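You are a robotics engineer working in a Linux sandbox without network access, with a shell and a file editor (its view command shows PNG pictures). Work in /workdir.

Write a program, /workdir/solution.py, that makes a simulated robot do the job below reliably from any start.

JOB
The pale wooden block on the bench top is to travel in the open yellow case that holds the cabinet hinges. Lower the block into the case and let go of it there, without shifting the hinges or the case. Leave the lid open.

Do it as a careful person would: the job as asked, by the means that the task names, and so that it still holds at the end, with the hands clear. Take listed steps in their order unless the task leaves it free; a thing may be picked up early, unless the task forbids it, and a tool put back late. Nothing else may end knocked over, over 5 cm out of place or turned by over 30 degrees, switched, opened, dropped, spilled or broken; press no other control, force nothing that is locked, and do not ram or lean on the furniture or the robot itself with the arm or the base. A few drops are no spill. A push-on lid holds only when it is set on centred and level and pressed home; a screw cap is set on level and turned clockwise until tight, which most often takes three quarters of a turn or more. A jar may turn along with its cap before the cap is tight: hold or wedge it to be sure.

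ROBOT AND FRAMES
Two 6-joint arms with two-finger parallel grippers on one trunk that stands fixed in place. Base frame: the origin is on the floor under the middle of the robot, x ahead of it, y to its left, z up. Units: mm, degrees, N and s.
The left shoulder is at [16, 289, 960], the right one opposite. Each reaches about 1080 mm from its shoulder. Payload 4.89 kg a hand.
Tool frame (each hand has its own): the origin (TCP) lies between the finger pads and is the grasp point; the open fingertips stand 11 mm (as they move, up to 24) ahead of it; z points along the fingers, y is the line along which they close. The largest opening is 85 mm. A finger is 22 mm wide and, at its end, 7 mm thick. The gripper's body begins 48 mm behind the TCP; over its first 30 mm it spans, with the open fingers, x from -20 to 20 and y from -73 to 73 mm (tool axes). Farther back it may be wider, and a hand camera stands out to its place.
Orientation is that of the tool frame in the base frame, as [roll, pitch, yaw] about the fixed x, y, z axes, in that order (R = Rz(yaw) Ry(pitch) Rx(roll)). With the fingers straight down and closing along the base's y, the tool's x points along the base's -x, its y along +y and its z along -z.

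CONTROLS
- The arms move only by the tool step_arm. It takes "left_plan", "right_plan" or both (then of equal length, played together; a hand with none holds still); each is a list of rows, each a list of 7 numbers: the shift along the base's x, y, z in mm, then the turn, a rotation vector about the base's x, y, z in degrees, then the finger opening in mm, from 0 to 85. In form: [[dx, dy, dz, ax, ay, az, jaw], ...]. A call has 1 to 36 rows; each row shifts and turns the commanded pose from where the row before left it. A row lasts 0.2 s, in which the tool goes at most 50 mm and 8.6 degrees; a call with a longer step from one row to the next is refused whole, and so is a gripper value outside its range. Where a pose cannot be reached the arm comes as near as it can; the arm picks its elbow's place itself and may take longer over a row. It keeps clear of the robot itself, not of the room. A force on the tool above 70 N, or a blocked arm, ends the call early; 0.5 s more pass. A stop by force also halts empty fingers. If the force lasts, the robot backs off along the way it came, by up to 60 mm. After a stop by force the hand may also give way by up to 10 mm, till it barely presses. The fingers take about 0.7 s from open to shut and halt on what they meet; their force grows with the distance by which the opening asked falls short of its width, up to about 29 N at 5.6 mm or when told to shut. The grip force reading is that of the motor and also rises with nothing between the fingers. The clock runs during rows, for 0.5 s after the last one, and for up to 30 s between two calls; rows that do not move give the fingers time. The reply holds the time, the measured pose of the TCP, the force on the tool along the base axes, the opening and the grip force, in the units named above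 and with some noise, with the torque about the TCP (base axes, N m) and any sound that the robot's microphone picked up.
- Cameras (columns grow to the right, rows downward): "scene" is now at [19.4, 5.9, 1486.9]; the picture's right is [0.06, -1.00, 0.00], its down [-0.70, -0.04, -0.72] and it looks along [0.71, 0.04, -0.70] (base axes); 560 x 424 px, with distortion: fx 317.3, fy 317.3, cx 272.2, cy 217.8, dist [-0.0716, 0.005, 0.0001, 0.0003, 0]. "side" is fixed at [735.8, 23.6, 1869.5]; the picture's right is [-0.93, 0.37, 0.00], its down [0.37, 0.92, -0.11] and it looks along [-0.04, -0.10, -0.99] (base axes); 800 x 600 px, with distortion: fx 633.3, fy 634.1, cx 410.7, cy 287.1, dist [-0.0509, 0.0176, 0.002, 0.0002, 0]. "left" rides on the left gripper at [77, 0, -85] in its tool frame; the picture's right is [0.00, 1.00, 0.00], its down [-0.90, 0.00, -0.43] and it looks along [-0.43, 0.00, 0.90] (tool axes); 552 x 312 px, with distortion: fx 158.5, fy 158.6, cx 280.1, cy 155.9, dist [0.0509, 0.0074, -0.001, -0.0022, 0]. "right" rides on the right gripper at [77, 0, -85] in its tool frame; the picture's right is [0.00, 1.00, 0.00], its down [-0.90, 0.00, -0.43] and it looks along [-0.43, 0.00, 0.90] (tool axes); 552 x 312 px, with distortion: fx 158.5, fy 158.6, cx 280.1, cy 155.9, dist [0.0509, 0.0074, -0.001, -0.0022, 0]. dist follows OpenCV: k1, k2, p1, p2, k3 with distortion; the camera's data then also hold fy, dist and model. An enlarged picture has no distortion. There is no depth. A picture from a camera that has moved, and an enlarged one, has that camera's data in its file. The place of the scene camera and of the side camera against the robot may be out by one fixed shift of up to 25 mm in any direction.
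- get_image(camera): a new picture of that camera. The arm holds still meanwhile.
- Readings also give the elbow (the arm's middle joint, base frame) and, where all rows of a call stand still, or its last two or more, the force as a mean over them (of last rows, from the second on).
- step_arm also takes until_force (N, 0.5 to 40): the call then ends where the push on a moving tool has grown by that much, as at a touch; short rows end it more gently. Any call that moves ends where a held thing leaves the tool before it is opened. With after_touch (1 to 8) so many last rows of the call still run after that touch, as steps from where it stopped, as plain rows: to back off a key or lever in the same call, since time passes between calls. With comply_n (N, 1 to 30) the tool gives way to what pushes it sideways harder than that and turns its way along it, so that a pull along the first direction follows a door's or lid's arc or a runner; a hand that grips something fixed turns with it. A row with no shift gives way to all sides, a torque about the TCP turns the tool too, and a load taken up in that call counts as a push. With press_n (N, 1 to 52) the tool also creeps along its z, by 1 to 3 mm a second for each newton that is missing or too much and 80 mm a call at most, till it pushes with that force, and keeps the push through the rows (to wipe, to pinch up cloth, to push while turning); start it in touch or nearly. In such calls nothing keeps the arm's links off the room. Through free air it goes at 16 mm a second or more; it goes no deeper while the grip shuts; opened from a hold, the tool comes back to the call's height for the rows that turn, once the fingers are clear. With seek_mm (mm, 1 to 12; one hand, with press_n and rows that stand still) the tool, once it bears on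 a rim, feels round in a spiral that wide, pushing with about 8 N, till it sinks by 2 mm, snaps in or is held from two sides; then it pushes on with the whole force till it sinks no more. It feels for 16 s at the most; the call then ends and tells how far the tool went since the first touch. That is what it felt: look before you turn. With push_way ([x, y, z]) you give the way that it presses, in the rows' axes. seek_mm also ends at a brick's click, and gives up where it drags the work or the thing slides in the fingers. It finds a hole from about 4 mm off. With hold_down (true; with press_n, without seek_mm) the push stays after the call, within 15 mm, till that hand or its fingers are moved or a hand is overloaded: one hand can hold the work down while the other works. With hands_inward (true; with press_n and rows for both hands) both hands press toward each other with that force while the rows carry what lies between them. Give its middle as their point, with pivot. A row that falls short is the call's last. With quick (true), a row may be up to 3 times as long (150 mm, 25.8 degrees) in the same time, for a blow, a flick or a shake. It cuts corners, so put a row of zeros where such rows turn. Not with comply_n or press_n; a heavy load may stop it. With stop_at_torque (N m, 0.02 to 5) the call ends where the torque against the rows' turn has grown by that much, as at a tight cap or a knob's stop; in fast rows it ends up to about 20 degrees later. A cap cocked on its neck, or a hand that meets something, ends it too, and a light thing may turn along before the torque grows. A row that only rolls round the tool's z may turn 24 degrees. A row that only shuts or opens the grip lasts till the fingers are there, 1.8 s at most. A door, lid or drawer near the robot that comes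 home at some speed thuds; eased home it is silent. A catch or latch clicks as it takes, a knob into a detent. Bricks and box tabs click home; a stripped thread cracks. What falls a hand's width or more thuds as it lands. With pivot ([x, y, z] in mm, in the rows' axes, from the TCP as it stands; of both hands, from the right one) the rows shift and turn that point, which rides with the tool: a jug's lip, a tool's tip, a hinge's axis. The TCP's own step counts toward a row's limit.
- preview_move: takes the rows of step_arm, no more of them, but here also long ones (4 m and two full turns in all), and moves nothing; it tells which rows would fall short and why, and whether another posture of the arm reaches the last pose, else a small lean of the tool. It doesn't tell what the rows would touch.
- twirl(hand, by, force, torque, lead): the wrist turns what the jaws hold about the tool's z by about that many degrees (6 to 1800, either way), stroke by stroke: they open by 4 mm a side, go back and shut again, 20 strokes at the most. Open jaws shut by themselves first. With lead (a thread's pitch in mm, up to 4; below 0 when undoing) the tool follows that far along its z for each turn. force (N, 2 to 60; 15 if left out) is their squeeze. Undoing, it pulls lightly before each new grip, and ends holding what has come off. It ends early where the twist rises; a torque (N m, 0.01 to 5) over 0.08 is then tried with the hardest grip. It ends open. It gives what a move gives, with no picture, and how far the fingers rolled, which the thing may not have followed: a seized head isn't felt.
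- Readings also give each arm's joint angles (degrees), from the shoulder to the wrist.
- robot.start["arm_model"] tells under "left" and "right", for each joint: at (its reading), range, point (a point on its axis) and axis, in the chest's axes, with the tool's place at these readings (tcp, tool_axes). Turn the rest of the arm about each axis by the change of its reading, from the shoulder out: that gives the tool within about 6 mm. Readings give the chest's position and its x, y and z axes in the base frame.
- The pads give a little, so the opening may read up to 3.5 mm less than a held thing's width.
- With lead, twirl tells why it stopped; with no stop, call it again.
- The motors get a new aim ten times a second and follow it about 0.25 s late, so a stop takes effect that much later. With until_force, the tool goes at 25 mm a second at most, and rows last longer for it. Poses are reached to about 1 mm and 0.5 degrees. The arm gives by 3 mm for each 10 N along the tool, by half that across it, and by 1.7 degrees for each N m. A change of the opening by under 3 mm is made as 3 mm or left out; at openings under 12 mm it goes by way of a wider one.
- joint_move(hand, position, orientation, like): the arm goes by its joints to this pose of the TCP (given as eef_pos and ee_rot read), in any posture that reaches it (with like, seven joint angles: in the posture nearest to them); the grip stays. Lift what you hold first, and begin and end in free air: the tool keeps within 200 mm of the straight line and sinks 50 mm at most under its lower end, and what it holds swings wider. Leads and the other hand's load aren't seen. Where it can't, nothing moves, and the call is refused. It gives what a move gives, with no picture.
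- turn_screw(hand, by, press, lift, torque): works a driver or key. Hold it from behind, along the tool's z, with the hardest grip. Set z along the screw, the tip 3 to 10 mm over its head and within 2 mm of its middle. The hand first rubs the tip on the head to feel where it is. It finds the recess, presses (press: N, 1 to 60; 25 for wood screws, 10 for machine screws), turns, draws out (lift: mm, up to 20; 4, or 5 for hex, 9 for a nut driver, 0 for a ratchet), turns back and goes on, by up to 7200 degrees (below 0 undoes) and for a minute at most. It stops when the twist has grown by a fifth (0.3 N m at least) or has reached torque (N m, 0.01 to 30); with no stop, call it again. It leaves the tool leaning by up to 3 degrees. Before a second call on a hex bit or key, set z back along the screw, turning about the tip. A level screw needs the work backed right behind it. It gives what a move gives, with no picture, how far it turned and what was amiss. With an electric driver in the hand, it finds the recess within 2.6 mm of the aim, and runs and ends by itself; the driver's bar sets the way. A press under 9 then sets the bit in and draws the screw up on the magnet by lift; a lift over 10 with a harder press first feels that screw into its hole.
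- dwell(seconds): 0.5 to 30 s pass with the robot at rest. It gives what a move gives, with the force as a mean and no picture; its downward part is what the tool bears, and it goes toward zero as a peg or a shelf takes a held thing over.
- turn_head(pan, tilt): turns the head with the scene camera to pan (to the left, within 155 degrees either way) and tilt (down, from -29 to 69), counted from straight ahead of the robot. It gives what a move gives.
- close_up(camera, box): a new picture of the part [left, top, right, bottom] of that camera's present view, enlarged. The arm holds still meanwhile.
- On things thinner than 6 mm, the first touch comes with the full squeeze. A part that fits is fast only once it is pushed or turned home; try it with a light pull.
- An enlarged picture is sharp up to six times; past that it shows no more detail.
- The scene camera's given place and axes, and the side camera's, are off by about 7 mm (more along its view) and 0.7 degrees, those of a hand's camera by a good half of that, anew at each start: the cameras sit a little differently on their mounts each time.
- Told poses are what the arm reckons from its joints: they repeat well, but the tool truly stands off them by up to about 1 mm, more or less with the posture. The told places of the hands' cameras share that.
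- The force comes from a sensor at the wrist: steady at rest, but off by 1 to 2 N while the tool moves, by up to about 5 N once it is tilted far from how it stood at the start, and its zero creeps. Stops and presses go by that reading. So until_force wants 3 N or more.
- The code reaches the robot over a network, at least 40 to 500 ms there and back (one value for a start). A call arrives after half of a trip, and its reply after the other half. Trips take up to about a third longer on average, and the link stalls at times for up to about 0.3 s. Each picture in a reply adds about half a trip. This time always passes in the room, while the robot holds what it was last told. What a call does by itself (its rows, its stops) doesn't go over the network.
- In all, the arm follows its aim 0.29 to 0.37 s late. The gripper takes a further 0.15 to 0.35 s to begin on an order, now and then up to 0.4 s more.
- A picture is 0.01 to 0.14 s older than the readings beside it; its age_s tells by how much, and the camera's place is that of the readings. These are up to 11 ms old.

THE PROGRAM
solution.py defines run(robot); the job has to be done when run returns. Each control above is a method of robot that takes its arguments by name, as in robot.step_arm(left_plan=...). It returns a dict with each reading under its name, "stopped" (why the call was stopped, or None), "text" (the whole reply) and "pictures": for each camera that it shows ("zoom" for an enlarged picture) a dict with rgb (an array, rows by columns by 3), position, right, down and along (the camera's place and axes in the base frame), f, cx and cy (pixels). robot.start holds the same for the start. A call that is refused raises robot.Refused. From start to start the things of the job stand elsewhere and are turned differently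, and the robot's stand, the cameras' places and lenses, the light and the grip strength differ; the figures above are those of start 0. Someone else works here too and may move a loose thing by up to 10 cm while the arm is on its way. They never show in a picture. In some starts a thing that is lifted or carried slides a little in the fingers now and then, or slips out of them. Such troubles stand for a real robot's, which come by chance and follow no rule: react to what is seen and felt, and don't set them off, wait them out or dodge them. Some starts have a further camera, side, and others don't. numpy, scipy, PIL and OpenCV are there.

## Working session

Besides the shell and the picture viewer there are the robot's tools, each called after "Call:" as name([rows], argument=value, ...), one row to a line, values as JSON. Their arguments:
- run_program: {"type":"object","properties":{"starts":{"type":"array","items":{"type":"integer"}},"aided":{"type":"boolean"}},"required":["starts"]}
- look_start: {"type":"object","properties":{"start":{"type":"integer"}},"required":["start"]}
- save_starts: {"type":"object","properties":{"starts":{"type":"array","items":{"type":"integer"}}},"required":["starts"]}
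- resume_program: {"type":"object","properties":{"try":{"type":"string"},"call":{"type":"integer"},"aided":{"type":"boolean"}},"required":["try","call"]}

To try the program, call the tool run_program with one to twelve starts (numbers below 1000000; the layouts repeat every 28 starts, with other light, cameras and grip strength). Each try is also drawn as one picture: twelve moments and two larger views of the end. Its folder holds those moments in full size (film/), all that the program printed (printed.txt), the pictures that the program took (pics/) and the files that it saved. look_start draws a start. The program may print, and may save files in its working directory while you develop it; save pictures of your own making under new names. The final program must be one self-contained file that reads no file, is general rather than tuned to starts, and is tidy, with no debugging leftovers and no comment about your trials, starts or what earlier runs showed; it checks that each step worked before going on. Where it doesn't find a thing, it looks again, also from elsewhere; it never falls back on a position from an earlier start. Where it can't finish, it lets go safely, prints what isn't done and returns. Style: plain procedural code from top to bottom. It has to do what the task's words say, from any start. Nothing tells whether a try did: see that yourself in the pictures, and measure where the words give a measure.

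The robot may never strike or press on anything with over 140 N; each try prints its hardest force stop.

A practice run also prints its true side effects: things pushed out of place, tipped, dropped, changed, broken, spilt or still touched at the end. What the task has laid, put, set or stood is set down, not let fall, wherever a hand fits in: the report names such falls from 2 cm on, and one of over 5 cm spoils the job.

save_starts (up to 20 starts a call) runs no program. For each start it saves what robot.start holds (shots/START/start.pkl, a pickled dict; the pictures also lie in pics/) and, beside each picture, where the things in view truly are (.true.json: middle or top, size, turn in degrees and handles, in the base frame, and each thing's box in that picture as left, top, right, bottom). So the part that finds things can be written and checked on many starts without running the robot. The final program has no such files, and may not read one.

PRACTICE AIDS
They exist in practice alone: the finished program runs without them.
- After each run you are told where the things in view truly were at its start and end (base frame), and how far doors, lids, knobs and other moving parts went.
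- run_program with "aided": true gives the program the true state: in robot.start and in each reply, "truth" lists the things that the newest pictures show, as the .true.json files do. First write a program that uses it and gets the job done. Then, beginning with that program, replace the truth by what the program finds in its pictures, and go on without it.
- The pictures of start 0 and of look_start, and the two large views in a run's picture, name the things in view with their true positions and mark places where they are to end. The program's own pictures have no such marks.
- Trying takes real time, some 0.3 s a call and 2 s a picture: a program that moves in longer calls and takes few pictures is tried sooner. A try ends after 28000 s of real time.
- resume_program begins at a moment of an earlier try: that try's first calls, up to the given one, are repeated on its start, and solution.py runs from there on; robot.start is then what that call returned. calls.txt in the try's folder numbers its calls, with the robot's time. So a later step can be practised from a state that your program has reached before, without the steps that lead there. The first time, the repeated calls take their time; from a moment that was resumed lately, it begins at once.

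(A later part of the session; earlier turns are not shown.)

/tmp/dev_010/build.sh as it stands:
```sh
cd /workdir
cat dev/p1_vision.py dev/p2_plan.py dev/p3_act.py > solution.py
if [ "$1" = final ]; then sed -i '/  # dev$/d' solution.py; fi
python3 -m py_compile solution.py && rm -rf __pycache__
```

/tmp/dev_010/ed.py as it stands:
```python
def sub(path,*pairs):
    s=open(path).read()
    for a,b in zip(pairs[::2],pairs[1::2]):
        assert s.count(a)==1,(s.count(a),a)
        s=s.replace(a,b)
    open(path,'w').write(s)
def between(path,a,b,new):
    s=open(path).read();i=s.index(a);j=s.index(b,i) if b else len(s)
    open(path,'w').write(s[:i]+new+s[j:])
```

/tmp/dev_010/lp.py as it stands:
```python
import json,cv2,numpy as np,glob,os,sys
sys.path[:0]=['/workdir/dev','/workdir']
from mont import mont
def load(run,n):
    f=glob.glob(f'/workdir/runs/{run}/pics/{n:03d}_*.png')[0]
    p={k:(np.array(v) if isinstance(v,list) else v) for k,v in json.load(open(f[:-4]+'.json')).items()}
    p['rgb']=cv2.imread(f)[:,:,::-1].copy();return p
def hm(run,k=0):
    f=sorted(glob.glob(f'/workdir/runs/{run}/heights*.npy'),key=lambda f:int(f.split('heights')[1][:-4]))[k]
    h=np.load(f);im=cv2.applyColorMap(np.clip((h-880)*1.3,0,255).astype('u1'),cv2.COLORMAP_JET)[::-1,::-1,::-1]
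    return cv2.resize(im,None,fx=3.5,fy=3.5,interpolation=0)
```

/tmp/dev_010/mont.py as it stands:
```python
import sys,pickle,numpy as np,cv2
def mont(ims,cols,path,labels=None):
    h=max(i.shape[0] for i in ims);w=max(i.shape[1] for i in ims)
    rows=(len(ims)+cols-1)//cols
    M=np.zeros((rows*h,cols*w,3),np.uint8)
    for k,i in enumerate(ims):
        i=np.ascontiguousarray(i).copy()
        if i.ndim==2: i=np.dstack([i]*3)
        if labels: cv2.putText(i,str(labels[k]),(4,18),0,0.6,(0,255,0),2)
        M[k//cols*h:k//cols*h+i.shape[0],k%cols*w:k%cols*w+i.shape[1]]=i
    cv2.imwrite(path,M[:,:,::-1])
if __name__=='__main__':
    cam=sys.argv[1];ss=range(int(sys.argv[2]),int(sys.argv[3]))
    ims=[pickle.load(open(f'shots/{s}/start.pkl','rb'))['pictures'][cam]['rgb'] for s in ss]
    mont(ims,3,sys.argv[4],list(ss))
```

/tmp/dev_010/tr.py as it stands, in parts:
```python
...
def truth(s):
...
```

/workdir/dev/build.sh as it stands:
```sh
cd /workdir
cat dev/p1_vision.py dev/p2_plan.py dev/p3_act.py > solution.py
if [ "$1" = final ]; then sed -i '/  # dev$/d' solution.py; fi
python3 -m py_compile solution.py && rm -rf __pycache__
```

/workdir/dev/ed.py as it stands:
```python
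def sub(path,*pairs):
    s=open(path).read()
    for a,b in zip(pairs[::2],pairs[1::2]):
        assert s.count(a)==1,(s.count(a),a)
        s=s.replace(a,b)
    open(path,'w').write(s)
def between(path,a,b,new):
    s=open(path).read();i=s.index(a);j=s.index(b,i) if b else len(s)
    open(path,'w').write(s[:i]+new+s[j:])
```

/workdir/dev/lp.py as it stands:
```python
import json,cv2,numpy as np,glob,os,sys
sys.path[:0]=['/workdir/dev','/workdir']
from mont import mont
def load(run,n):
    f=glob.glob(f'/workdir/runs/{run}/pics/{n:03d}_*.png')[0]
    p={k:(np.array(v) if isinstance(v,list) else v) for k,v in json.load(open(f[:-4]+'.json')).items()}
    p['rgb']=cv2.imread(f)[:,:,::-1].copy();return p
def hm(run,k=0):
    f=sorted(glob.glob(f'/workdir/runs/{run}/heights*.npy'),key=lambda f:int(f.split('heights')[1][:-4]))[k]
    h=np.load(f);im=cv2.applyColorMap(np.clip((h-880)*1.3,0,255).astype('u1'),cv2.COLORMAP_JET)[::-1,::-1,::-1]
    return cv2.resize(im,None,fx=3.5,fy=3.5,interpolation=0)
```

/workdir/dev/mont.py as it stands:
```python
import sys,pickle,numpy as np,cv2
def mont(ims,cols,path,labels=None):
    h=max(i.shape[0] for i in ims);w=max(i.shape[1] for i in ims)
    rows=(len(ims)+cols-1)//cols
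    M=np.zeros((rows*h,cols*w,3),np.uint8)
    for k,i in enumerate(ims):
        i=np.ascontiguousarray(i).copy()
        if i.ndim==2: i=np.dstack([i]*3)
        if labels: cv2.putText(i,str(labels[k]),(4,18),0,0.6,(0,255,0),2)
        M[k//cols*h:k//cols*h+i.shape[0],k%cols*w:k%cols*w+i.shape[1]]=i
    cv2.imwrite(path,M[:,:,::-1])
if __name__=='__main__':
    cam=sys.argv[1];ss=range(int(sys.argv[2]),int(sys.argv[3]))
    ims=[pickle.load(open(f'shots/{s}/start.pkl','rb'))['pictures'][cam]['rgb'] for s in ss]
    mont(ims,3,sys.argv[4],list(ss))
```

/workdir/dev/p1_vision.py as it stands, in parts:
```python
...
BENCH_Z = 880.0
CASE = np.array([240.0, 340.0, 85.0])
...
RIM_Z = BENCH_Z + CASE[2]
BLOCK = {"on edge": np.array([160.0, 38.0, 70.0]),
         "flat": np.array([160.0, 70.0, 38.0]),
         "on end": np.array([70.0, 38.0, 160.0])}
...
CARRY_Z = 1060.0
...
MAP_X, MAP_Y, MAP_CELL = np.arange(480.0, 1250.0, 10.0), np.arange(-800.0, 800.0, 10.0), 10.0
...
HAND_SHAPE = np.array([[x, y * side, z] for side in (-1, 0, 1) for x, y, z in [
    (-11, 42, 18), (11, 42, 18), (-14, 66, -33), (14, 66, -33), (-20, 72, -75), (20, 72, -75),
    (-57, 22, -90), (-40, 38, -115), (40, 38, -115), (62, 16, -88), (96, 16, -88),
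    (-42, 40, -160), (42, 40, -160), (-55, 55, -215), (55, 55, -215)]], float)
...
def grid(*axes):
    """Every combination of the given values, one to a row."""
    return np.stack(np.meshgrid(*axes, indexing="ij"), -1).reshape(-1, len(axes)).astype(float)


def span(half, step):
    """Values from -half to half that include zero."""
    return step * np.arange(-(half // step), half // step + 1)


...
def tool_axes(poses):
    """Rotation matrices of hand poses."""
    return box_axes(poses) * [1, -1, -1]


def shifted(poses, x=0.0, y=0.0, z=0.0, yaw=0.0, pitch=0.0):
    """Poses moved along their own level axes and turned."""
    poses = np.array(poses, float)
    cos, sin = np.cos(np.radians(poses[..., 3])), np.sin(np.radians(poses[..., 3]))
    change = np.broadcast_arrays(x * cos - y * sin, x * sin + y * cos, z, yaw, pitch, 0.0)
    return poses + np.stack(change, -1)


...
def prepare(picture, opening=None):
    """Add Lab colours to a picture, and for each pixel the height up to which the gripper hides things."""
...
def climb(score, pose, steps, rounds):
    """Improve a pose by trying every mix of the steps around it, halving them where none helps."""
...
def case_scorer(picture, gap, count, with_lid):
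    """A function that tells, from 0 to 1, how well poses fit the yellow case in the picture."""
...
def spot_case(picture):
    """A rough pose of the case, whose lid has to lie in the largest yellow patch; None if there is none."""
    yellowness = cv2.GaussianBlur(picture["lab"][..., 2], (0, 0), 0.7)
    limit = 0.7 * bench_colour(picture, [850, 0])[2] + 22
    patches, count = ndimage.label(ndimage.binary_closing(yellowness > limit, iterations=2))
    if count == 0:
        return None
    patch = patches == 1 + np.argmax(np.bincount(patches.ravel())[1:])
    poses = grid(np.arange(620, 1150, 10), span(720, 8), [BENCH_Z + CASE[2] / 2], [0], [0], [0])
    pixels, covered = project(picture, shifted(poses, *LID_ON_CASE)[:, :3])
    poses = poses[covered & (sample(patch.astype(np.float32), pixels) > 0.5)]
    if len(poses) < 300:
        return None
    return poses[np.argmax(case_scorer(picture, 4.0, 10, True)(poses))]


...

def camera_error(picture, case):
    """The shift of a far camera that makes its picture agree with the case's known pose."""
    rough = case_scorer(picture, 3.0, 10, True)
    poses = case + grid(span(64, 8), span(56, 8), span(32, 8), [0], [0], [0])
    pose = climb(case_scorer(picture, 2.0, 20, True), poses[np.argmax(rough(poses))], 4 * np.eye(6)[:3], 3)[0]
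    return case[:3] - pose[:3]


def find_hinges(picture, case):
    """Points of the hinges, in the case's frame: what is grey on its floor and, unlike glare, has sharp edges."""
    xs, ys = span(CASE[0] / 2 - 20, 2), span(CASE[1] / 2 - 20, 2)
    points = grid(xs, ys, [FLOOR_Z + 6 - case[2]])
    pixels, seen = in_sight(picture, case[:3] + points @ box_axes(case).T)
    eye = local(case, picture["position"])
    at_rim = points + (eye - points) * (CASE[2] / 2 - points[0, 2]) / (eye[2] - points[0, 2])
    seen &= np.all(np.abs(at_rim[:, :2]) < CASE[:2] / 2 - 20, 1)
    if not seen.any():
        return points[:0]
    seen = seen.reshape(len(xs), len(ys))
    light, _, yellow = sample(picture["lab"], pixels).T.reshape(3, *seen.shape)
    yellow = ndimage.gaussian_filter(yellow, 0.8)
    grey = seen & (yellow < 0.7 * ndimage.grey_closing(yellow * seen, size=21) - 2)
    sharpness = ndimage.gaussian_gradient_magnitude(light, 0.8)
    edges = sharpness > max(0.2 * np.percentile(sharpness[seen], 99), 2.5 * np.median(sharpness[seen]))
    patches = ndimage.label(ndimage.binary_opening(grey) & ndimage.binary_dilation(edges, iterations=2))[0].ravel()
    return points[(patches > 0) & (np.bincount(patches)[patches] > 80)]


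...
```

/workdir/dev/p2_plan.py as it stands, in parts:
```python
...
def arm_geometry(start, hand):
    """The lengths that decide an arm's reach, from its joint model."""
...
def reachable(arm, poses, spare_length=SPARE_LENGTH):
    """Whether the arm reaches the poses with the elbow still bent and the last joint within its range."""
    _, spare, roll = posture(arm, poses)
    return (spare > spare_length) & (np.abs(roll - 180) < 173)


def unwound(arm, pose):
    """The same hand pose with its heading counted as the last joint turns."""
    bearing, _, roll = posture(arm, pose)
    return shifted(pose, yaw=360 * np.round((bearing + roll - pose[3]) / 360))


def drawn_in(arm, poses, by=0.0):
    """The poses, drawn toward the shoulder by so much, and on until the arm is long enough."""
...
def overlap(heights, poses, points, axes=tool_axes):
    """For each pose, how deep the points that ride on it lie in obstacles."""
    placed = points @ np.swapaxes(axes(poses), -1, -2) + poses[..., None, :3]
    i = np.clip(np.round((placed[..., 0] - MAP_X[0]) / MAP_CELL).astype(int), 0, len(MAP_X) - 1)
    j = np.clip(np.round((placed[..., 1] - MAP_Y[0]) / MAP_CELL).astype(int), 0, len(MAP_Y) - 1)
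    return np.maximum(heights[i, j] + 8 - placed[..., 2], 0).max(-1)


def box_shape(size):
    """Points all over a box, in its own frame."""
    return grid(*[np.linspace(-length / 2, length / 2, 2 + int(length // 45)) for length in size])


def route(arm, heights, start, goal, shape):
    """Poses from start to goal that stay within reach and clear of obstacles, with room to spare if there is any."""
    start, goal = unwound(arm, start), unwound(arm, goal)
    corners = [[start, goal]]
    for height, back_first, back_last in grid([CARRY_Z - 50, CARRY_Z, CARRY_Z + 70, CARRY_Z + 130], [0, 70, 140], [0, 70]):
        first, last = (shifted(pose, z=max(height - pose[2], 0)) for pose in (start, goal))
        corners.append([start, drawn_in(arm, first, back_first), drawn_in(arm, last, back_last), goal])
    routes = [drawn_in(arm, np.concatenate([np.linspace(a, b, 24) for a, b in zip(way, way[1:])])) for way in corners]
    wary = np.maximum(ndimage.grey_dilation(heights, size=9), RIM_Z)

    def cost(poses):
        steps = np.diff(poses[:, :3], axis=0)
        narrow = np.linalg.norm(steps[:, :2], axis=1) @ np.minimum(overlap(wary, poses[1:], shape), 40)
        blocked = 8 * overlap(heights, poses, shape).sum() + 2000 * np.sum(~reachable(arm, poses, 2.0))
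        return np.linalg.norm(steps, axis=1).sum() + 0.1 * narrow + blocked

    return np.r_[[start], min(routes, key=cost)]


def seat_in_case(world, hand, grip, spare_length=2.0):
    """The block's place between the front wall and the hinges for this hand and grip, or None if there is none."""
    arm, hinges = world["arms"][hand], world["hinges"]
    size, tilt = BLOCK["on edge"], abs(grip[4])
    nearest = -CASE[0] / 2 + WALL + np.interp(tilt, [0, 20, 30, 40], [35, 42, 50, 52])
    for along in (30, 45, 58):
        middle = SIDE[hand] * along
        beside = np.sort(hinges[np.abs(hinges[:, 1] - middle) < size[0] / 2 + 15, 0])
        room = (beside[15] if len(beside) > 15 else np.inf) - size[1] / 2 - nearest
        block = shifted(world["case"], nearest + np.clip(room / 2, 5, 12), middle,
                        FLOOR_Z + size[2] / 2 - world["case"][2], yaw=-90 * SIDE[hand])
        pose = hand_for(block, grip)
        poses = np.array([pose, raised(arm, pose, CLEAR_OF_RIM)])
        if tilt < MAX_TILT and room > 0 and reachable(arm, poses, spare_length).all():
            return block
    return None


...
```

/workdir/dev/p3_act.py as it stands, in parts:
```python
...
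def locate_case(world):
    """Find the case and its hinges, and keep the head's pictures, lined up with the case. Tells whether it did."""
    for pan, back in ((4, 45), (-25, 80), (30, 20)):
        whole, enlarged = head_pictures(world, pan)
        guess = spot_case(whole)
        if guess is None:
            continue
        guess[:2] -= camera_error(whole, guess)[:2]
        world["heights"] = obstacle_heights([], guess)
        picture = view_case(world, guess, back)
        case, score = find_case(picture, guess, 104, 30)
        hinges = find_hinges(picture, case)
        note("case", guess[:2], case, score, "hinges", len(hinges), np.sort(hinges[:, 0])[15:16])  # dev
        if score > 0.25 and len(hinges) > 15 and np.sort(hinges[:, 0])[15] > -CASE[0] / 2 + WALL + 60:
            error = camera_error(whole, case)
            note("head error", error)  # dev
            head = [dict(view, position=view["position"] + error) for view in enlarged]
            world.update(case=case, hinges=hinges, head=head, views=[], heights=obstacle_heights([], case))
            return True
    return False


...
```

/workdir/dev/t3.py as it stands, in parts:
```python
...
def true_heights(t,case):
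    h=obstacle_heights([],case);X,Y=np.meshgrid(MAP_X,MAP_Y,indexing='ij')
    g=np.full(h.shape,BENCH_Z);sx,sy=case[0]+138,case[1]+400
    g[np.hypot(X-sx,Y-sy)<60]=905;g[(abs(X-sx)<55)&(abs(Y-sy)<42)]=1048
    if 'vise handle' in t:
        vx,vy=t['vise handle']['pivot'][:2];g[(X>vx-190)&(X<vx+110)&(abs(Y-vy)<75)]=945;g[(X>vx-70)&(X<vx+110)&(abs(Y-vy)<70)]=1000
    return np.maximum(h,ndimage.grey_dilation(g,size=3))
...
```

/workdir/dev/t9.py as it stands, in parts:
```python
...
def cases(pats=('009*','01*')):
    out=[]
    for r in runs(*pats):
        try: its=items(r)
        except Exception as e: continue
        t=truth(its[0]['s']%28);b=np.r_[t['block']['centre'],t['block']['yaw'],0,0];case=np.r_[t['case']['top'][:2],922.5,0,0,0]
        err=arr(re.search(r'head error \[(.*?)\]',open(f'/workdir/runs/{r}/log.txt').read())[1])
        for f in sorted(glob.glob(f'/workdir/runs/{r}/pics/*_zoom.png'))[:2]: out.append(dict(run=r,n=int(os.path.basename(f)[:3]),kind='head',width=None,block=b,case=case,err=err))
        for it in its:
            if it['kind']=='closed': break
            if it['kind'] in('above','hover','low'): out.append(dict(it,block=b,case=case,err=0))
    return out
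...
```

View /tmp/a.png

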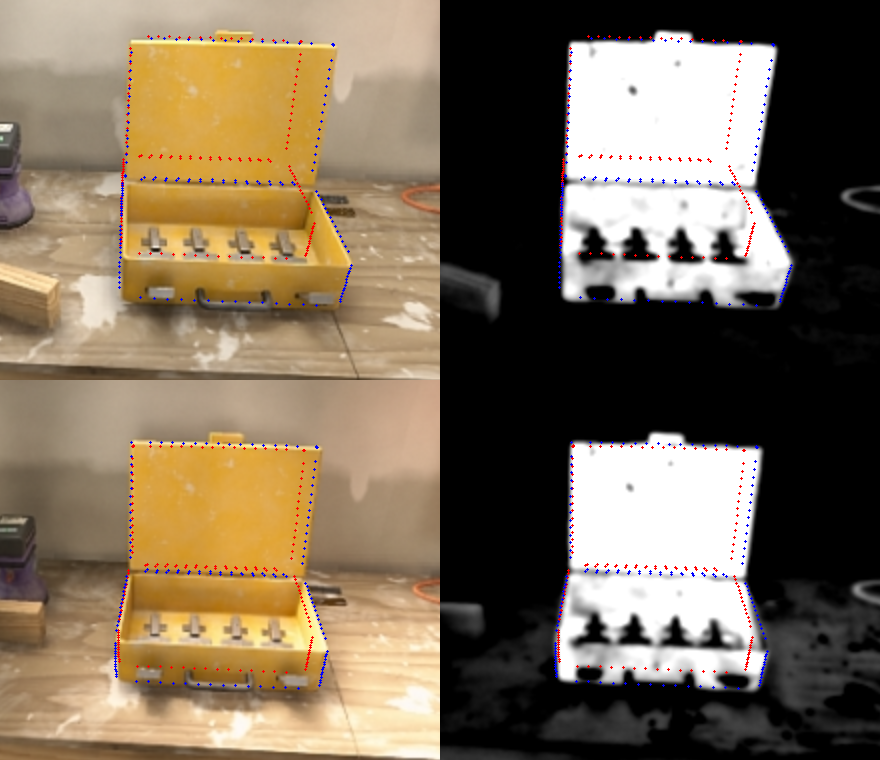

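```bash
cd /workdir; cp solution.py /tmp/old_solution.py; python3 - <<'E'
import sys;sys.path.insert(0,'dev')
from ed import *
sub('dev/p1_vision.py','''    """A rough pose of the case, whose lid has to lie in the largest yellow patch; None if there is none."""''',
'''    """The case's pose as a far camera sees it, with its lid in the largest yellow patch; None if there is none.

    Its height is left free in the fit, to take up the camera's error.
    """''',
'''span(720, 8), [BENCH_Z + CASE[2] / 2], [0], [0], [0])''','''span(720, 10), BENCH_Z + CASE[2] / 2 + span(48, 12), [0], [0], [0])''',
'''    if len(poses) < 300:
        return None
    return poses[np.argmax(case_scorer(picture, 4.0, 10, True)(poses))]
''','''    if len(poses) < 2000:
        return None
    best = poses[np.argmax(case_scorer(picture, 3.5, 6, True)(poses))]
    return climb(case_scorer(picture, 2.0, 20, True), best, 4 * np.eye(6)[:3], 3)[0]
''')
E
sh dev/build.sh; cat > dev/t17.py <<'E'
from t3 import *
from lp import *
import multiprocessing as mp
def one(f):
    run=f.split('/')[1];n=int(os.path.basename(f)[:3]);s=int(run.split('start')[1])
    p=prepare(load(run,n));t=np.array(truth(s%28)['case']['top'][:2])
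    t0=time.time();g=spot_case(p)
    if g is None: return run,n,None
    true=np.r_[t,922.5,0,0,0]
    dt=time.time()-t0;e=camera_error(p,true)
    return run,n,(true-g)[:3],e,round(dt,2),round(case_scorer(p,2.0,20,True)(g[None])[0],2)
fs=[f for f in sorted(glob.glob('runs/0*/pics/*_scene.png')) if not f.endswith('000_scene.png') and f[5:8]>='005']
with mp.Pool(2) as P:
    for r in P.map(one,fs): print(*r)
E
OMP_NUM_THREADS=1 python3 dev/t17.py
```

```text
006_start17 5 [ -8.  -5. -14.] [ -8.  -5. -14.] 0.3 0.65
006_start2 5 [-4.  5.  0.] [-4.  5.  0.] 0.27 0.56
006_start26 5 [-24. -27. -19.] [-24. -27. -19.] 0.24 0.55
006_start9 5 [ -8. -14. -20.] [ -8. -14. -20.] 0.28 0.54
008_start17 5 [ -8.  -5. -14.] [ -8.  -5. -14.] 0.25 0.65
008_start2 5 [-4.  5.  0.] [-4.  5.  0.] 0.27 0.56
008_start26 5 [-23. -27. -19.] [-26. -26. -18.] 0.24 0.56
008_start9 5 [ -9. -14. -19.] [ -9. -14. -19.] 0.34 0.53
009_start28 5 [ -8.  -8. -22.] [ -8.  -8. -22.] 0.26 0.61
009_start29 5 [  3. -15.  -6.] [  3. -15.  -6.] 0.27 0.62
009_start31 5 [ -3. -14. -16.] [ -3. -14. -16.] 0.24 0.62
009_start32 5 [-20.   0.  -8.] [-20.   0.  -8.] 0.26 0.57
009_start33 5 [14. -7. -8.] [14. -7. -8.] 0.25 0.58
009_start34 5 [-26.  -9. -15.] [-26.  -9. -15.] 0.25 0.63
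009_start35 5 [ -7.   2. -16.] [ -7.   2. -16.] 0.34 0.6
009_start36 5 [ 29. -22.  -8.] [ 29. -22.  -8.] 0.25 0.59
010_start38 5 [-21.  -6. -16.] [-21.  -6. -16.] 0.26 0.5
010_start39 5 [-15.  16. -18.] [-15.  16. -18.] 0.25 0.61
010_start40 5 [ 15. -21.   0.] [ 13. -20.   1.] 0.25 0.56
010_start41 5 [-11.  -3. -12.] [-11.  -3. -12.] 0.24 0.61
010_start42 5 [  0. -10. -14.] [  0. -10. -14.] 0.26 0.59
010_start43 5 [  6.   2. -19.] [  6.   2. -19.] 0.35 0.52
010_start44 5 [-15.  -4.  -9.] [-15.  -4.  -9.] 0.27 0.61
010_start46 5 [-8.  4. -4.] [-8.  4. -4.] 0.24 0.62
010_start47 5 [  6.  -5. -29.] [  6.  -5. -29.] 0.28 0.57
010_start48 5 [-16.  10. -17.] [-16.  10. -17.] 0.26 0.6
010_start49 5 [-31.  -8. -15.] [-31.  -8. -15.] 0.25 0.59
010_start50 5 [16. -5. -6.] [16. -5. -6.] 0.25 0.58
011_start51 5 [ 13.   1. -19.] [ 13.   1. -19.] 0.33 0.65
011_start52 5 [-15.   8. -22.] [-15.   8. -22.] 0.25 0.61
011_start53 5 [ 0.  3. -5.] [ 0.  3. -5.] 0.24 0.54
011_start55 5 [-5. -6.  9.] [-5. -6.  9.] 0.24 0.62
012_start56 5 [ -4.  -1. -44.] [ -4.  -1. -44.] 0.24 0.6
012_start56 36 [ -4.  -1. -44.] [ -4.  -1. -44.] 0.24 0.6
012_start60 5 [ 4. -8.  2.] [ 4. -8.  2.] 0.26 0.6
012_start60 35 [ 4. -8.  2.] [ 4. -8.  2.] 0.29 0.6
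012_start68 5 [ 10. -24. -13.] [ 10. -24. -13.] 0.26 0.58
012_start68 36 [ 10. -24. -13.] [ 10. -24. -13.] 0.27 0.58
012_start75 5 [  1. -11.  -9.] [  1. -11.  -9.] 0.27 0.53
012_start75 35 [  1. -11.  -9.] [  1. -11.  -9.] 0.27 0.53
013_start114 5 [-14.  -3.  -7.] [-14.  -3.  -7.] 0.27 0.53
013_start114 14 [-11.   0.  -8.] [-11.   0.  -8.] 0.3 0.52
013_start115 5 [-19.   6. -23.] [-17.   6. -24.] 0.26 0.61
013_start117 5 [  2.  -1. -25.] [  2.  -1. -25.] 0.24 0.61
013_start118 5 [ -6.  -9. -29.] [ -6.  -9. -29.] 0.25 0.56
013_start118 54 [-30.  86. -28.] [-37.  53. -25.] 0.26 0.45
013_start119 5 [-12.  10. -17.] [-12.  10. -17.] 0.26 0.6
013_start121 5 [-10.  -7.  -6.] [-10.  -7.  -6.] 0.25 0.57
013_start128 5 [-45. -15. -13.] [-45. -15. -13.] 0.27 0.52
013_start129 5 [ 9.  9. -2.] [ 9.  9. -2.] 0.25 0.59
013_start134 5 [-30.  -3.  -4.] [-26.  -4.  -5.] 0.25 0.55
013_start135 5 [-6.  8.  5.] [-6.  8.  5.] 0.26 0.6
013_start138 5 [ -2.   0. -17.] [ -2.   0. -17.] 0.25 0.56
013_start139 5 [  1.   8. -15.] [  1.   8. -15.] 0.25 0.57
```

```bash
cd /workdir; python3 - <<'E'
import sys;sys.path.insert(0,'dev')
from ed import *
between('dev/p1_vision.py','def camera_error(picture, case):','def find_hinges(','')
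sub('dev/p3_act.py','''        guess = spot_case(whole)
        if guess is None:
            continue
        guess[:2] -= camera_error(whole, guess)[:2]
''','''        spotted = spot_case(whole)
        if spotted is None:
            continue
        guess = np.r_[spotted[:2], BENCH_Z + CASE[2] / 2, spotted[3:]]
''','''            error = camera_error(whole, case)
''','''            error = case[:3] - spotted[:3]
''')
sub('dev/p2_plan.py','''        narrow = np.linalg.norm(steps[:, :2], axis=1) @ np.minimum(overlap(wary, poses[1:], shape), 40)
        blocked = 8 * overlap(heights, poses, shape).sum() + 2000 * np.sum(~reachable(arm, poses, 2.0))
        return np.linalg.norm(steps, axis=1).sum() + 0.1 * narrow + blocked
''','''        narrow, blocked = (np.minimum(overlap(tops, poses[1:], shape), 40) for tops in (wary, heights))
        swept = np.linalg.norm(steps[:, :2], axis=1) @ (0.1 * narrow + blocked)
        return np.linalg.norm(steps, axis=1).sum() + swept + 2000 * np.sum(~reachable(arm, poses, 2.0))
''')
E
sh dev/build.sh; cat > dev/t19.py <<'E'
"""Replay every logged travel (empty and loaded) with the present route() and measure against the true scene."""
from t3 import *
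import glob,re,os,importlib.util
spec=importlib.util.spec_from_file_location('old','/tmp/old_solution.py');old=importlib.util.module_from_spec(spec);spec.loader.exec_module(old)
def arr(t): return np.array([float(v) for v in t.split()])
def real(t):
    X,Y=np.meshgrid(MAP_X,MAP_Y,indexing='ij');cx,cy=t['case']['top'][:2]
    g=np.full(X.shape,BENCH_Z-200);sx,sy=cx+138,cy+400
    g[np.hypot(X-sx,Y-sy)<60]=905;g[(abs(X-sx)<55)&(abs(Y-sy)<42)]=1048
    if 'vise handle' in t:
        vx,vy=t['vise handle']['pivot'][:2];g[(X>vx-190)&(X<vx+110)&(abs(Y-vy)<75)]=945;g[(X>vx-70)&(X<vx+110)&(abs(Y-vy)<70)]=1000
    g[(abs(X-cx)<=125)&(abs(Y-cy)<=175)]=965;g[(X>cx+125)&(X<cx+175)&(abs(Y-cy)<=175)]=1215
    return g
def clearance(g,P,shape):
    side=np.r_[False,np.linalg.norm(P[1:,:2]-P[0,:2],axis=1)>8]
    out=[]
    for k in (1,3,5,7):
        G=ndimage.grey_dilation(g,size=k);pl=shape@np.swapaxes(tool_axes(P[side]),-1,-2)+P[side][:,None,:3]
        i=np.clip(np.round((pl[...,0]-MAP_X[0])/10).astype(int),0,len(MAP_X)-1);j=np.clip(np.round((pl[...,1]-MAP_Y[0])/10).astype(int),0,len(MAP_Y)-1)
        out.append(int((pl[...,2]-G[i,j]).min()) if side.any() else 999)
    return out
for d in sorted(glob.glob('runs/0*')):
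    if d[5:8]<'009' or d[5:8] in('011','012') or not os.path.exists(d+'/log.txt'): continue
    s=int(d.split('start')[1]);st=pickle.load(open(f'shots/{s%28}/start.pkl','rb'));t=truth(s%28);g=real(t)
    L=open(d+'/log.txt').read().split('\n')
    for i,l in enumerate(L):
        if not l.startswith('closed'): continue
        if s==118 and i>30: continue
        x,z,tilt=arr(re.findall(r'\[(.*?)\]',l)[1]);grip=np.array([x,0,26,0,tilt,0])
        pl=[re.match(r'play (\w) \[(.*?)\] ([\d.]+) \[.*?\] ([\d.]+)',m) for m in L[i+1:] if m.startswith('play')][:2]
        hand={'l':'left','r':'right'}[pl[0][1]];arm=arm_geometry(st,hand);a,b=arr(pl[0][2]),arr(pl[1][2]);T=float(pl[0][4])
        f=max((f for f in glob.glob(d+'/heights*.npy') if int(f.split('heights')[1][:-4])<T),key=lambda f:int(f.split('heights')[1][:-4]))
        H=np.load(f).astype(float);size=BLOCK['on edge']
        shape=np.r_[HAND_SHAPE,(box_shape(size)-grip[:3]-[0,0,20])@tool_axes(grip)];true=np.r_[HAND_SHAPE,(box_shape(size)-grip[:3])@tool_axes(grip)]
        o=[]
        for R in (old.route,route):
            P=R(arm,H,a,b,shape);o+=[clearance(g,P,true),'len',int(np.linalg.norm(np.diff(P[:,:3],axis=0),axis=1).sum()),'top',int(P[:,2].max()),'|']
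        print(d[5:],*o)
E
python3 dev/t19.py
```

```text
Traceback (most recent call last):
  File "/workdir/dev/t19.py", line 29, in <module>
    x,z,tilt=arr(re.findall(r'\[(.*?)\]',l)[1]);grip=np.array([x,0,26,0,tilt,0])
                 ~~~~~~~~~~~~~~~~~~~~~~~~~~^^^
IndexError: list index out of range
```

```bash
cd /workdir; grep -h "^closed" runs/009*/log.txt runs/010*/log.txt | head -12
```

```text
closed [-0.8 2.2 0. ] 0.47
closed [ 0. 0.2 -1.1] 0.56
closed [-0.8 -2.4 2.6] 0.46
closed [ 0. 1.1 -1.1] 0.47
closed [-0.4 1.3 -1.9] 0.52
closed [ 2.6 -3.8 -4.1] 0.44
closed [ 1.1 -1.1 3.4] 0.46
closed [ 1.5 -2.6 13.9] 0.47
closed [-1.5 -3.6 4.5] 0.50
closed [-3.8 -0.9 15.8] 0.52
closed [-2.2 0.8 8.2] 0.46
closed [ 0. -3.2 1.5] 0.59
```

```bash
cd /workdir; python3 - <<'E'
import sys;sys.path.insert(0,'dev')
from ed import *
sub('dev/t19.py',"x,z,tilt=arr(re.findall(r'\\[(.*?)\\]',l)[1]);grip","tilt=round(arr(re.findall(r'\\[(.*?)\\]',L[i-1])[0])[4]);x=0;grip")
E
python3 dev/t19.py
```

```text
009_start28 [32, 32, 32, 32] len 386 top 1061 | [32, 32, 32, 32] len 386 top 1061 |
009_start29 [33, 33, 33, 33] len 339 top 1060 | [33, 33, 33, 33] len 339 top 1060 |
009_start31 [32, 32, 32, 32] len 419 top 1060 | [32, 32, 32, 32] len 419 top 1060 |
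009_start33 [245, 193, 193, 148] len 571 top 1190 | [245, 193, 193, 148] len 429 top 1130 |
009_start33 [34, 33, 33, 33] len 402 top 1061 | [34, 33, 33, 33] len 402 top 1061 |
009_start34 [35, 35, 1, -27] len 745 top 1190 | [35, 35, -18, -18] len 709 top 1190 |
009_start35 [244, 244, 205, 205] len 305 top 1060 | [244, 244, 205, 205] len 305 top 1060 |
009_start35 [34, 34, 34, 34] len 521 top 1061 | [34, 34, 34, 34] len 521 top 1061 |
009_start36 [33, 33, 33, 33] len 345 top 1060 | [33, 33, 33, 33] len 345 top 1060 |
010_start38 [14, 11, 11, 8] len 507 top 1059 | [33, 33, 33, 33] len 840 top 1190 |
010_start39 [34, 34, 34, 34] len 366 top 1061 | [34, 34, 34, 34] len 366 top 1061 |
010_start40 [34, 34, 34, -105] len 829 top 1190 | [34, 34, 34, 34] len 771 top 1190 |
010_start41 [34, 34, 34, 34] len 322 top 1061 | [34, 34, 34, 34] len 322 top 1061 |
010_start42 [34, 34, 34, 34] len 344 top 1061 | [34, 34, 34, 34] len 344 top 1061 |
010_start43 [35, 35, 35, 34] len 404 top 1062 | [35, 35, 35, 34] len 404 top 1062 |
010_start43 [34, 34, 34, 34] len 457 top 1061 | [34, 34, 34, 34] len 457 top 1061 |
010_start44 [32, 32, 32, 32] len 685 top 1060 | [32, 32, 32, 32] len 685 top 1060 |
010_start44 [32, 32, 32, 32] len 478 top 1060 | [32, 32, 32, 32] len 478 top 1060 |
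010_start46 [33, 33, 33, 33] len 568 top 1060 | [33, 33, 33, 33] len 568 top 1060 |
010_start47 [35, 35, 35, 35] len 611 top 1061 | [35, 35, 35, 35] len 611 top 1061 |
010_start48 [32, 32, 32, 32] len 350 top 1060 | [32, 32, 32, 32] len 350 top 1060 |
010_start49 [32, 32, 32, 32] len 365 top 1060 | [32, 32, 32, 32] len 365 top 1060 |
010_start50 [19, 16, 16, 13] len 500 top 1061 | [33, 33, 33, 33] len 862 top 1190 |
010_start50 [31, 31, 31, 31] len 389 top 1060 | [31, 31, 31, 31] len 389 top 1060 |
013_start114 [35, 35, 35, 35] len 850 top 1190 | [35, 35, 35, 35] len 850 top 1190 |
013_start115 [31, 31, 31, 31] len 739 top 1190 | [31, 31, 31, 31] len 578 top 1130 |
013_start117 [244, 148, 80, 78] len 580 top 1190 | [244, 148, 80, 78] len 388 top 1130 |
013_start117 [33, 33, 33, 33] len 385 top 1061 | [33, 33, 33, 33] len 385 top 1061 |
013_start118 [-9, -12, -30, -30] len 380 top 1061 | [32, 32, 30, -8] len 708 top 1190 |
013_start119 [32, 32, 32, 32] len 693 top 1130 | [32, 32, 32, 32] len 693 top 1130 |
013_start121 [34, 34, 34, 34] len 723 top 1130 | [34, 34, 34, 34] len 723 top 1130 |
013_start128 [32, 32, 32, 32] len 678 top 1060 | [32, 32, 32, 32] len 678 top 1060 |
013_start129 [32, 32, 32, 32] len 787 top 1130 | [32, 32, 32, 32] len 787 top 1130 |
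013_start134 [20, 17, 17, 14] len 510 top 1061 | [33, 33, 33, 33] len 873 top 1190 |
013_start135 [31, -150, -218, -218] len 454 top 1062 | [31, -150, -218, -218] len 454 top 1062 |
013_start138 [166, 129, 128, 128] len 393 top 987 | [246, 246, 128, 127] len 763 top 1130 |
013_start138 [33, 33, 33, 33] len 405 top 1061 | [33, 33, 33, 33] len 405 top 1061 |
013_start139 [32, 32, -18, -271] len 632 top 1190 | [32, 32, -86, -209] len 614 top 1190 |
```

```bash
cd /workdir; for s in 135 139; do grep -A4 -B1 "^closed" runs/013_start$s/log.txt; done; python3 - <<'E'
import sys;sys.path[:0]=['dev']
from tr import truth
for s in (23,27,6): t=truth(s);print(t['case'],t['block']['centre'],t['block']['yaw'])
E
```

```text
play l [1020.3 260.4 943.3 -2.9 34.9 17.8] 38.1 [ 1. -1.1 3.3] 42.20
closed [-1.9 -4.4 1.5] [-1.9 27.5 35. ] 0.53
play l [1021. 261. 985.9 -3. 34.7 17.9] 38.1 [-0.6 -0.2 -2.7] 44.30
play l [ 870.5 3.7 1062.4 -90.1 35. 0.1] 38.1 [-0.4 -0.2 -1.3] 49.90
grip [ 0.8 -0.4 0. ] [-1.1 26. 35. ] 0.58
case held [-8.2 2.8 0.8] 0.79 [-8.2 2.8 0.8] 0.79
play l [1003.7 127.2 941.3 -36.7 40.1 -0.1] 38. [0.4 0.9 0.4] 41.70
closed [-1.9 -3.8 3. ] [-1.9 29. 40. ] 0.46
play l [1004.2 127.8 986.6 -36.6 40. -0.1] 38. [ 0.5 1.3 -2.3] 44.00
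play l [ 868.7 -99.8 1060.3 -89.6 40.2 6. ] 38. [ 1.1 1.3 -1.9] 49.70
grip [ 2.6 -1.4 -1.5] [ 0.8 24.5 40. ] 0.45
case held [-6.2 -1. 0. ] 0.78 [-6.2 -1. 0. ] 0.78
{'name': 'hinge case', 'top': [910.0, -28.0, 885.0], 'size': [316.0, 216.0], 'yaw': -90.0} [1021.0, 256.0, 915.0] -10.0
{'name': 'hinge case', 'top': [910.0, -130.0, 885.0], 'size': [316.0, 216.0], 'yaw': -90.0} [1001.0, 126.0, 915.0] -37.0
{'name': 'hinge case', 'top': [910.0, -77.0, 885.0], 'size': [316.0, 216.0], 'yaw': -90.0} [915.0, 323.0, 915.0] 87.0
```

```bash
cd /workdir; cat > dev/t20.py <<'E'
from t3 import *
from lp import *
import glob
for run,lay,a,b,tilt in (('013_start135',23,[1021,261,985.9,-3,34.7,17.9],[870.5,3.7,1062.4,-90.1,35,0.1],35),('013_start139',27,[1004.2,127.8,986.6,-36.6,40,0],[868.7,-99.8,1060.3,-89.6,40.2,6],40)):
    f=sorted(glob.glob(f'runs/{run}/heights*.npy'))[-1];H=np.load(f).astype(float)
    arm=arm_geometry(pickle.load(open(f'shots/{lay}/start.pkl','rb')),'left');grip=np.array([0,0,26,0,tilt,0.]);size=BLOCK['on edge']
    shape=np.r_[HAND_SHAPE,(box_shape(size)-grip[:3]-[0,0,20])@tool_axes(grip)];true=np.r_[HAND_SHAPE,(box_shape(size)-grip[:3])@tool_axes(grip)]
    P=route(arm,H,np.array(a,float),np.array(b,float),shape);cx,cy=truth(lay)['case']['top'][:2]
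    for p in P[::4]:
        q=true@tool_axes(p).T+p[:3];dx=cx+117+np.maximum(q[:,2]-965,0)*np.tan(np.radians(10))-q[:,0];dy=q[:,1]-cy-170;dz=q[:,2]-1215
        d=np.linalg.norm(np.maximum(np.c_[dx,dy,dz],0),axis=1);k=d.argmin()
        print(p.round(),'lid distance',d[k].round(),true[k].round(),overlap(H,p,shape).round())
    print()
cv2.imwrite('/tmp/a.png',np.vstack([hm('013_start135',-1),hm('013_start139',-1)])[:,:,::-1])
E
python3 dev/t20.py
```

```text
[1021.  261.  986.  357.   35.   18.] lid distance 51.0 [ 14.  66. -33.] 0.0
[1021.  261.  996.  357.   35.   18.] lid distance 52.0 [ 14.  66. -33.] 0.0
[1021.  261. 1008.  357.   35.   18.] lid distance 53.0 [ 14.  66. -33.] 0.0
[1021.  261. 1021.  357.   35.   18.] lid distance 54.0 [ 14.  66. -33.] 0.0
[1021.  261. 1034.  357.   35.   18.] lid distance 56.0 [ 14.  66. -33.] 0.0
[1021.  261. 1047.  357.   35.   18.] lid distance 57.0 [ 14.  66. -33.] 0.0
[1021.  261. 1060.  357.   35.   18.] lid distance 58.0 [ 14.  66. -33.] 0.0
[ 993.  232. 1060.  346.   35.   16.] lid distance 50.0 [71. 19. 39.] 0.0
[ 956.  192. 1061.  330.   35.   12.] lid distance 12.0 [31. 19. 96.] 0.0
[ 919.  153. 1061.  315.   35.    9.] lid distance 38.0 [ 31. -19.  96.] 0.0
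[ 882.  114. 1062.  300.   35.    6.] lid distance 89.0 [ 31. -19.  96.] 0.0
[ 845.   75. 1062.  285.   35.    3.] lid distance 146.0 [ 14. -66. -33.] 0.0
[ 808.   36. 1062.  270.   35.    0.] lid distance 173.0 [-20. -72. -75.] 0.0
[ 816.   32. 1062.  270.   35.    0.] lid distance 165.0 [-20. -72. -75.] 0.0
[ 827.   26. 1062.  270.   35.    0.] lid distance 154.0 [-20. -72. -75.] 0.0
[ 838.   20. 1062.  270.   35.    0.] lid distance 143.0 [-20. -72. -75.] 0.0
[ 849.   15. 1062.  270.   35.    0.] lid distance 132.0 [-20. -72. -75.] 0.0
[ 860.    9. 1062.  270.   35.    0.] lid distance 121.0 [-20. -72. -75.] 0.0
[ 870.    4. 1062.  270.   35.    0.] lid distance 110.0 [-20. -72. -75.] 0.0

[1004.  128.  987.  323.   40.    0.] lid distance 25.0 [22. 19. 98.] 142.0
[1002.  129. 1013.  323.   40.    0.] lid distance 26.0 [22. 19. 98.] 116.0
[ 998.  130. 1049.  323.   40.    0.] lid distance 27.0 [22. 19. 98.] 80.0
[ 995.  131. 1084.  323.   40.    0.] lid distance 28.0 [22. 19. 98.] 45.0
[ 991.  132. 1119.  323.   40.    0.] lid distance 29.0 [22. 19. 98.] 10.0
[ 988.  133. 1155.  323.   40.    0.] lid distance 31.0 [22. 19. 98.] 0.0
[ 985.  134. 1190.  323.   40.    0.] lid distance 36.0 [22. 19. 98.] 0.0
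[ 962.  108. 1190.  316.   40.    1.] lid distance 36.0 [ 22. -19.  98.] 0.0
[ 931.   74. 1190.  307.   40.    2.] lid distance 60.0 [ 22. -19.  98.] 0.0
[ 901.   40. 1190.  298.   40.    3.] lid distance 98.0 [ 22. -19.  98.] 0.0
[ 871.    6. 1190.  289.   40.    4.] lid distance 138.0 [ 22. -19.  98.] 0.0
[ 840.  -28. 1190.  280.   40.    5.] lid distance 172.0 [-14. -66. -33.] 0.0
[ 810.  -62. 1190.  270.   40.    6.] lid distance 197.0 [-14. -66. -33.] 0.0
[ 817.  -67. 1173.  270.   40.    6.] lid distance 187.0 [-14. -66. -33.] 0.0
[ 828.  -73. 1151.  270.   40.    6.] lid distance 172.0 [-14. -66. -33.] 0.0
[ 838.  -80. 1128.  270.   40.    6.] lid distance 158.0 [-14. -66. -33.] 0.0
[ 848.  -87. 1105.  270.   40.    6.] lid distance 144.0 [-14. -66. -33.] 0.0
[ 858.  -93. 1083.  270.   40.    6.] lid distance 130.0 [-14. -66. -33.] 0.0
[ 869. -100. 1060.  270.   40.    6.] lid distance 115.0 [-14. -66. -33.] 0.0
```

View /tmp/a.png

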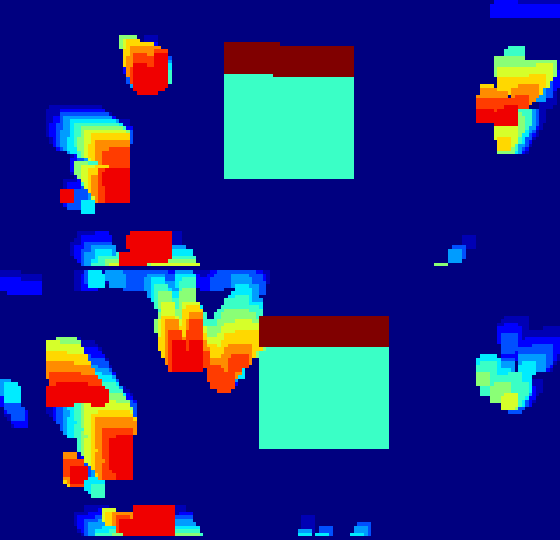

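```bash
cd /workdir; python3 - <<'E'
import sys;sys.path.insert(0,'dev')
from ed import *
between('dev/p2_plan.py','def route(arm','def seat_in_case(','''def route(arm, heights, start, goal, shape):
    """Poses from start to goal that stay within reach and clear of obstacles, with room to spare if there is any."""
    start, goal = unwound(arm, start), unwound(arm, goal)
    corners = [[start, goal]]
    for height, back_first, back_last in grid(CARRY_Z + np.array([-50, 0, 70, 130]), [0, 70, 140], [0, 70]):
        first, last = (drawn_in(arm, shifted(pose, z=max(height - pose[2], 0))) for pose in (start, goal))
        corners.append([start, first, drawn_in(arm, first, back_first), drawn_in(arm, last, back_last), last, goal])
    routes = [drawn_in(arm, np.concatenate([steps_between(*leg) for leg in zip(way, way[1:])])) for way in corners]
    near, wary = ndimage.grey_dilation(heights, size=5), np.maximum(ndimage.grey_dilation(heights, size=9), RIM_Z)

    def cost(poses):
        steps = np.diff(poses[:, :3], axis=0)
        swept = np.linalg.norm(steps[:, :2], axis=1) + np.abs(np.diff(poses[:, 3]))
        depths = [np.minimum(overlap(tops, poses[1:], shape), 40) for tops in (heights, near, wary)]
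        danger = swept @ np.dot([1.0, 0.2, 0.1], depths)
        return np.linalg.norm(steps, axis=1).sum() + danger + 2000 * np.sum(~reachable(arm, poses, 2.0))

    return np.r_[[start], min(routes, key=cost)]


''')
sub('dev/p2_plan.py','def route(arm','''def steps_between(start, goal):
    """Poses on the straight way from one pose to another, about 10 mm or 5 degrees apart."""
    return np.linspace(start, goal, 2 + int(np.linalg.norm((goal - start) / [10, 10, 10, 5, 5, 5])))


def route(arm''')
sub('dev/t19.py',"'top',int(P[:,2].max()),'|']","'top',int(P[:,2].max()),'lid',lid(t,P,true),round(time.time()-t0,2),'|']","P=R(arm,H,a,b,shape);","t0=time.time();P=R(arm,H,a,b,shape);",
"def clearance(","""def lid(t,P,shape):
    cx,cy=t['case']['top'][:2];q=shape@np.swapaxes(tool_axes(P),-1,-2)+P[:,None,:3]
    D=np.stack([cx+117+np.maximum(q[...,2]-965,0)*0.176-q[...,0],np.abs(q[...,1]-cy)-170,q[...,2]-1215],-1)
    d=np.linalg.norm(np.maximum(D,0),axis=-1).min(1);return int(d[0]),int(d.min())
def clearance(""")
E
sh dev/build.sh; python3 dev/t19.py
```

```text
009_start28 [32, 32, 32, 32] len 386 top 1061 lid (259, 126) 0.06 | [32, 32, 32, 32] len 386 top 1061 lid (259, 126) 0.07 |
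009_start29 [33, 33, 33, 33] len 339 top 1060 lid (157, 129) 0.05 | [33, 33, 33, 33] len 339 top 1060 lid (157, 129) 0.07 |
009_start31 [32, 32, 32, 32] len 419 top 1060 lid (181, 117) 0.05 | [32, 32, 32, 32] len 419 top 1060 lid (181, 117) 0.07 |
009_start33 [245, 193, 193, 148] len 571 top 1190 lid (179, 174) 0.05 | [245, 193, 193, 148] len 440 top 1130 lid (179, 174) 0.06 |
009_start33 [34, 33, 33, 33] len 402 top 1061 lid (175, 113) 0.05 | [34, 33, 33, 33] len 402 top 1061 lid (175, 113) 0.07 |
009_start34 [35, 35, 1, -27] len 745 top 1190 lid (173, 111) 0.05 | [35, 35, -16, -16] len 665 top 1130 lid (173, 111) 0.07 |
009_start35 [244, 244, 205, 205] len 305 top 1060 lid (283, 234) 0.05 | [244, 244, 205, 89] len 305 top 1060 lid (283, 234) 0.08 |
009_start35 [34, 34, 34, 34] len 521 top 1061 lid (246, 125) 0.05 | [34, 34, 34, 34] len 521 top 1061 lid (246, 125) 0.07 |
009_start36 [33, 33, 33, 33] len 345 top 1060 lid (193, 114) 0.05 | [33, 33, 33, 33] len 345 top 1060 lid (193, 114) 0.07 |
010_start38 [14, 11, 11, 8] len 507 top 1059 lid (365, 115) 0.05 | [33, 33, 33, 33] len 849 top 1190 lid (365, 117) 0.08 |
010_start39 [34, 34, 34, 34] len 366 top 1061 lid (251, 122) 0.05 | [34, 34, 34, 34] len 366 top 1061 lid (251, 122) 0.07 |
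010_start40 [34, 34, 34, -105] len 829 top 1190 lid (249, 111) 0.05 | [34, 34, 34, 34] len 771 top 1190 lid (249, 111) 0.08 |
010_start41 [34, 34, 34, 34] len 322 top 1061 lid (193, 115) 0.05 | [34, 34, 34, 34] len 322 top 1061 lid (193, 115) 0.07 |
010_start42 [34, 34, 34, 34] len 344 top 1061 lid (252, 132) 0.05 | [34, 34, 34, 34] len 344 top 1061 lid (252, 132) 0.07 |
010_start43 [35, 35, 35, 34] len 404 top 1062 lid (126, 119) 0.05 | [35, 35, 35, 35] len 404 top 1062 lid (126, 118) 0.08 |
010_start43 [34, 34, 34, 34] len 457 top 1061 lid (255, 114) 0.05 | [34, 34, 34, 34] len 457 top 1061 lid (255, 114) 0.07 |
010_start44 [32, 32, 32, 32] len 685 top 1060 lid (220, 119) 0.05 | [32, 32, 32, 32] len 689 top 1060 lid (220, 116) 0.08 |
010_start44 [32, 32, 32, 32] len 478 top 1060 lid (147, 147) 0.05 | [32, 32, 32, 32] len 482 top 1060 lid (147, 147) 0.08 |
010_start46 [33, 33, 33, 33] len 568 top 1060 lid (178, 125) 0.05 | [33, 33, 33, 33] len 568 top 1060 lid (178, 124) 0.08 |
010_start47 [35, 35, 35, 35] len 611 top 1061 lid (271, 101) 0.05 | [35, 35, 35, 35] len 753 top 1130 lid (271, 112) 0.08 |
010_start48 [32, 32, 32, 32] len 350 top 1060 lid (182, 111) 0.05 | [32, 32, 32, 32] len 351 top 1060 lid (182, 111) 0.08 |
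010_start49 [32, 32, 32, 32] len 365 top 1060 lid (200, 125) 0.05 | [32, 32, 32, 32] len 365 top 1060 lid (200, 125) 0.07 |
010_start50 [19, 16, 16, 13] len 500 top 1061 lid (304, 118) 0.05 | [33, 33, 33, 33] len 880 top 1190 lid (304, 119) 0.08 |
010_start50 [31, 31, 31, 31] len 389 top 1060 lid (144, 144) 0.05 | [31, 31, 31, 31] len 390 top 1060 lid (144, 144) 0.08 |
013_start114 [35, 35, 35, 35] len 850 top 1190 lid (317, 104) 0.05 | [35, 35, 35, 35] len 850 top 1190 lid (317, 104) 0.08 |
013_start115 [31, 31, 31, 31] len 739 top 1190 lid (182, 119) 0.05 | [31, 31, 31, 31] len 645 top 1130 lid (182, 119) 0.07 |
013_start117 [244, 148, 80, 78] len 580 top 1190 lid (178, 171) 0.05 | [244, 148, 80, 78] len 494 top 1130 lid (178, 171) 0.07 |
013_start117 [33, 33, 33, 33] len 385 top 1061 lid (171, 118) 0.05 | [33, 33, 33, 33] len 385 top 1061 lid (171, 118) 0.07 |
013_start118 [-9, -12, -30, -30] len 380 top 1061 lid (173, 102) 0.05 | [32, 32, 32, -6] len 708 top 1190 lid (173, 135) 0.07 |
013_start119 [32, 32, 32, 32] len 693 top 1130 lid (286, 124) 0.05 | [32, 32, 32, 32] len 693 top 1130 lid (286, 124) 0.08 |
013_start121 [34, 34, 34, 34] len 723 top 1130 lid (313, 128) 0.05 | [34, 34, 34, 34] len 758 top 1130 lid (313, 128) 0.08 |
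013_start128 [32, 32, 32, 32] len 678 top 1060 lid (224, 122) 0.05 | [32, 32, 32, 32] len 683 top 1060 lid (224, 119) 0.08 |
013_start129 [32, 32, 32, 32] len 787 top 1130 lid (70, 70) 0.05 | [32, 32, 32, 32] len 836 top 1130 lid (70, 70) 0.08 |
013_start134 [20, 17, 17, 14] len 510 top 1061 lid (316, 117) 0.05 | [33, 33, 33, 33] len 888 top 1190 lid (316, 117) 0.08 |
013_start135 [31, -150, -218, -218] len 454 top 1062 lid (51, 11) 0.05 | [36, 36, 36, 29] len 632 top 1130 lid (51, 51) 0.07 |
013_start138 [166, 129, 128, 128] len 393 top 987 lid (171, 170) 0.05 | [246, 246, 128, 128] len 918 top 1190 lid (171, 171) 0.08 |
013_start138 [33, 33, 33, 33] len 405 top 1061 lid (183, 123) 0.05 | [34, 33, 33, 33] len 405 top 1061 lid (183, 123) 0.07 |
013_start139 [32, 32, -18, -271] len 632 top 1190 lid (24, 24) 0.05 | [32, 32, 32, -145] len 615 top 1130 lid (24, 24) 0.07 |
```

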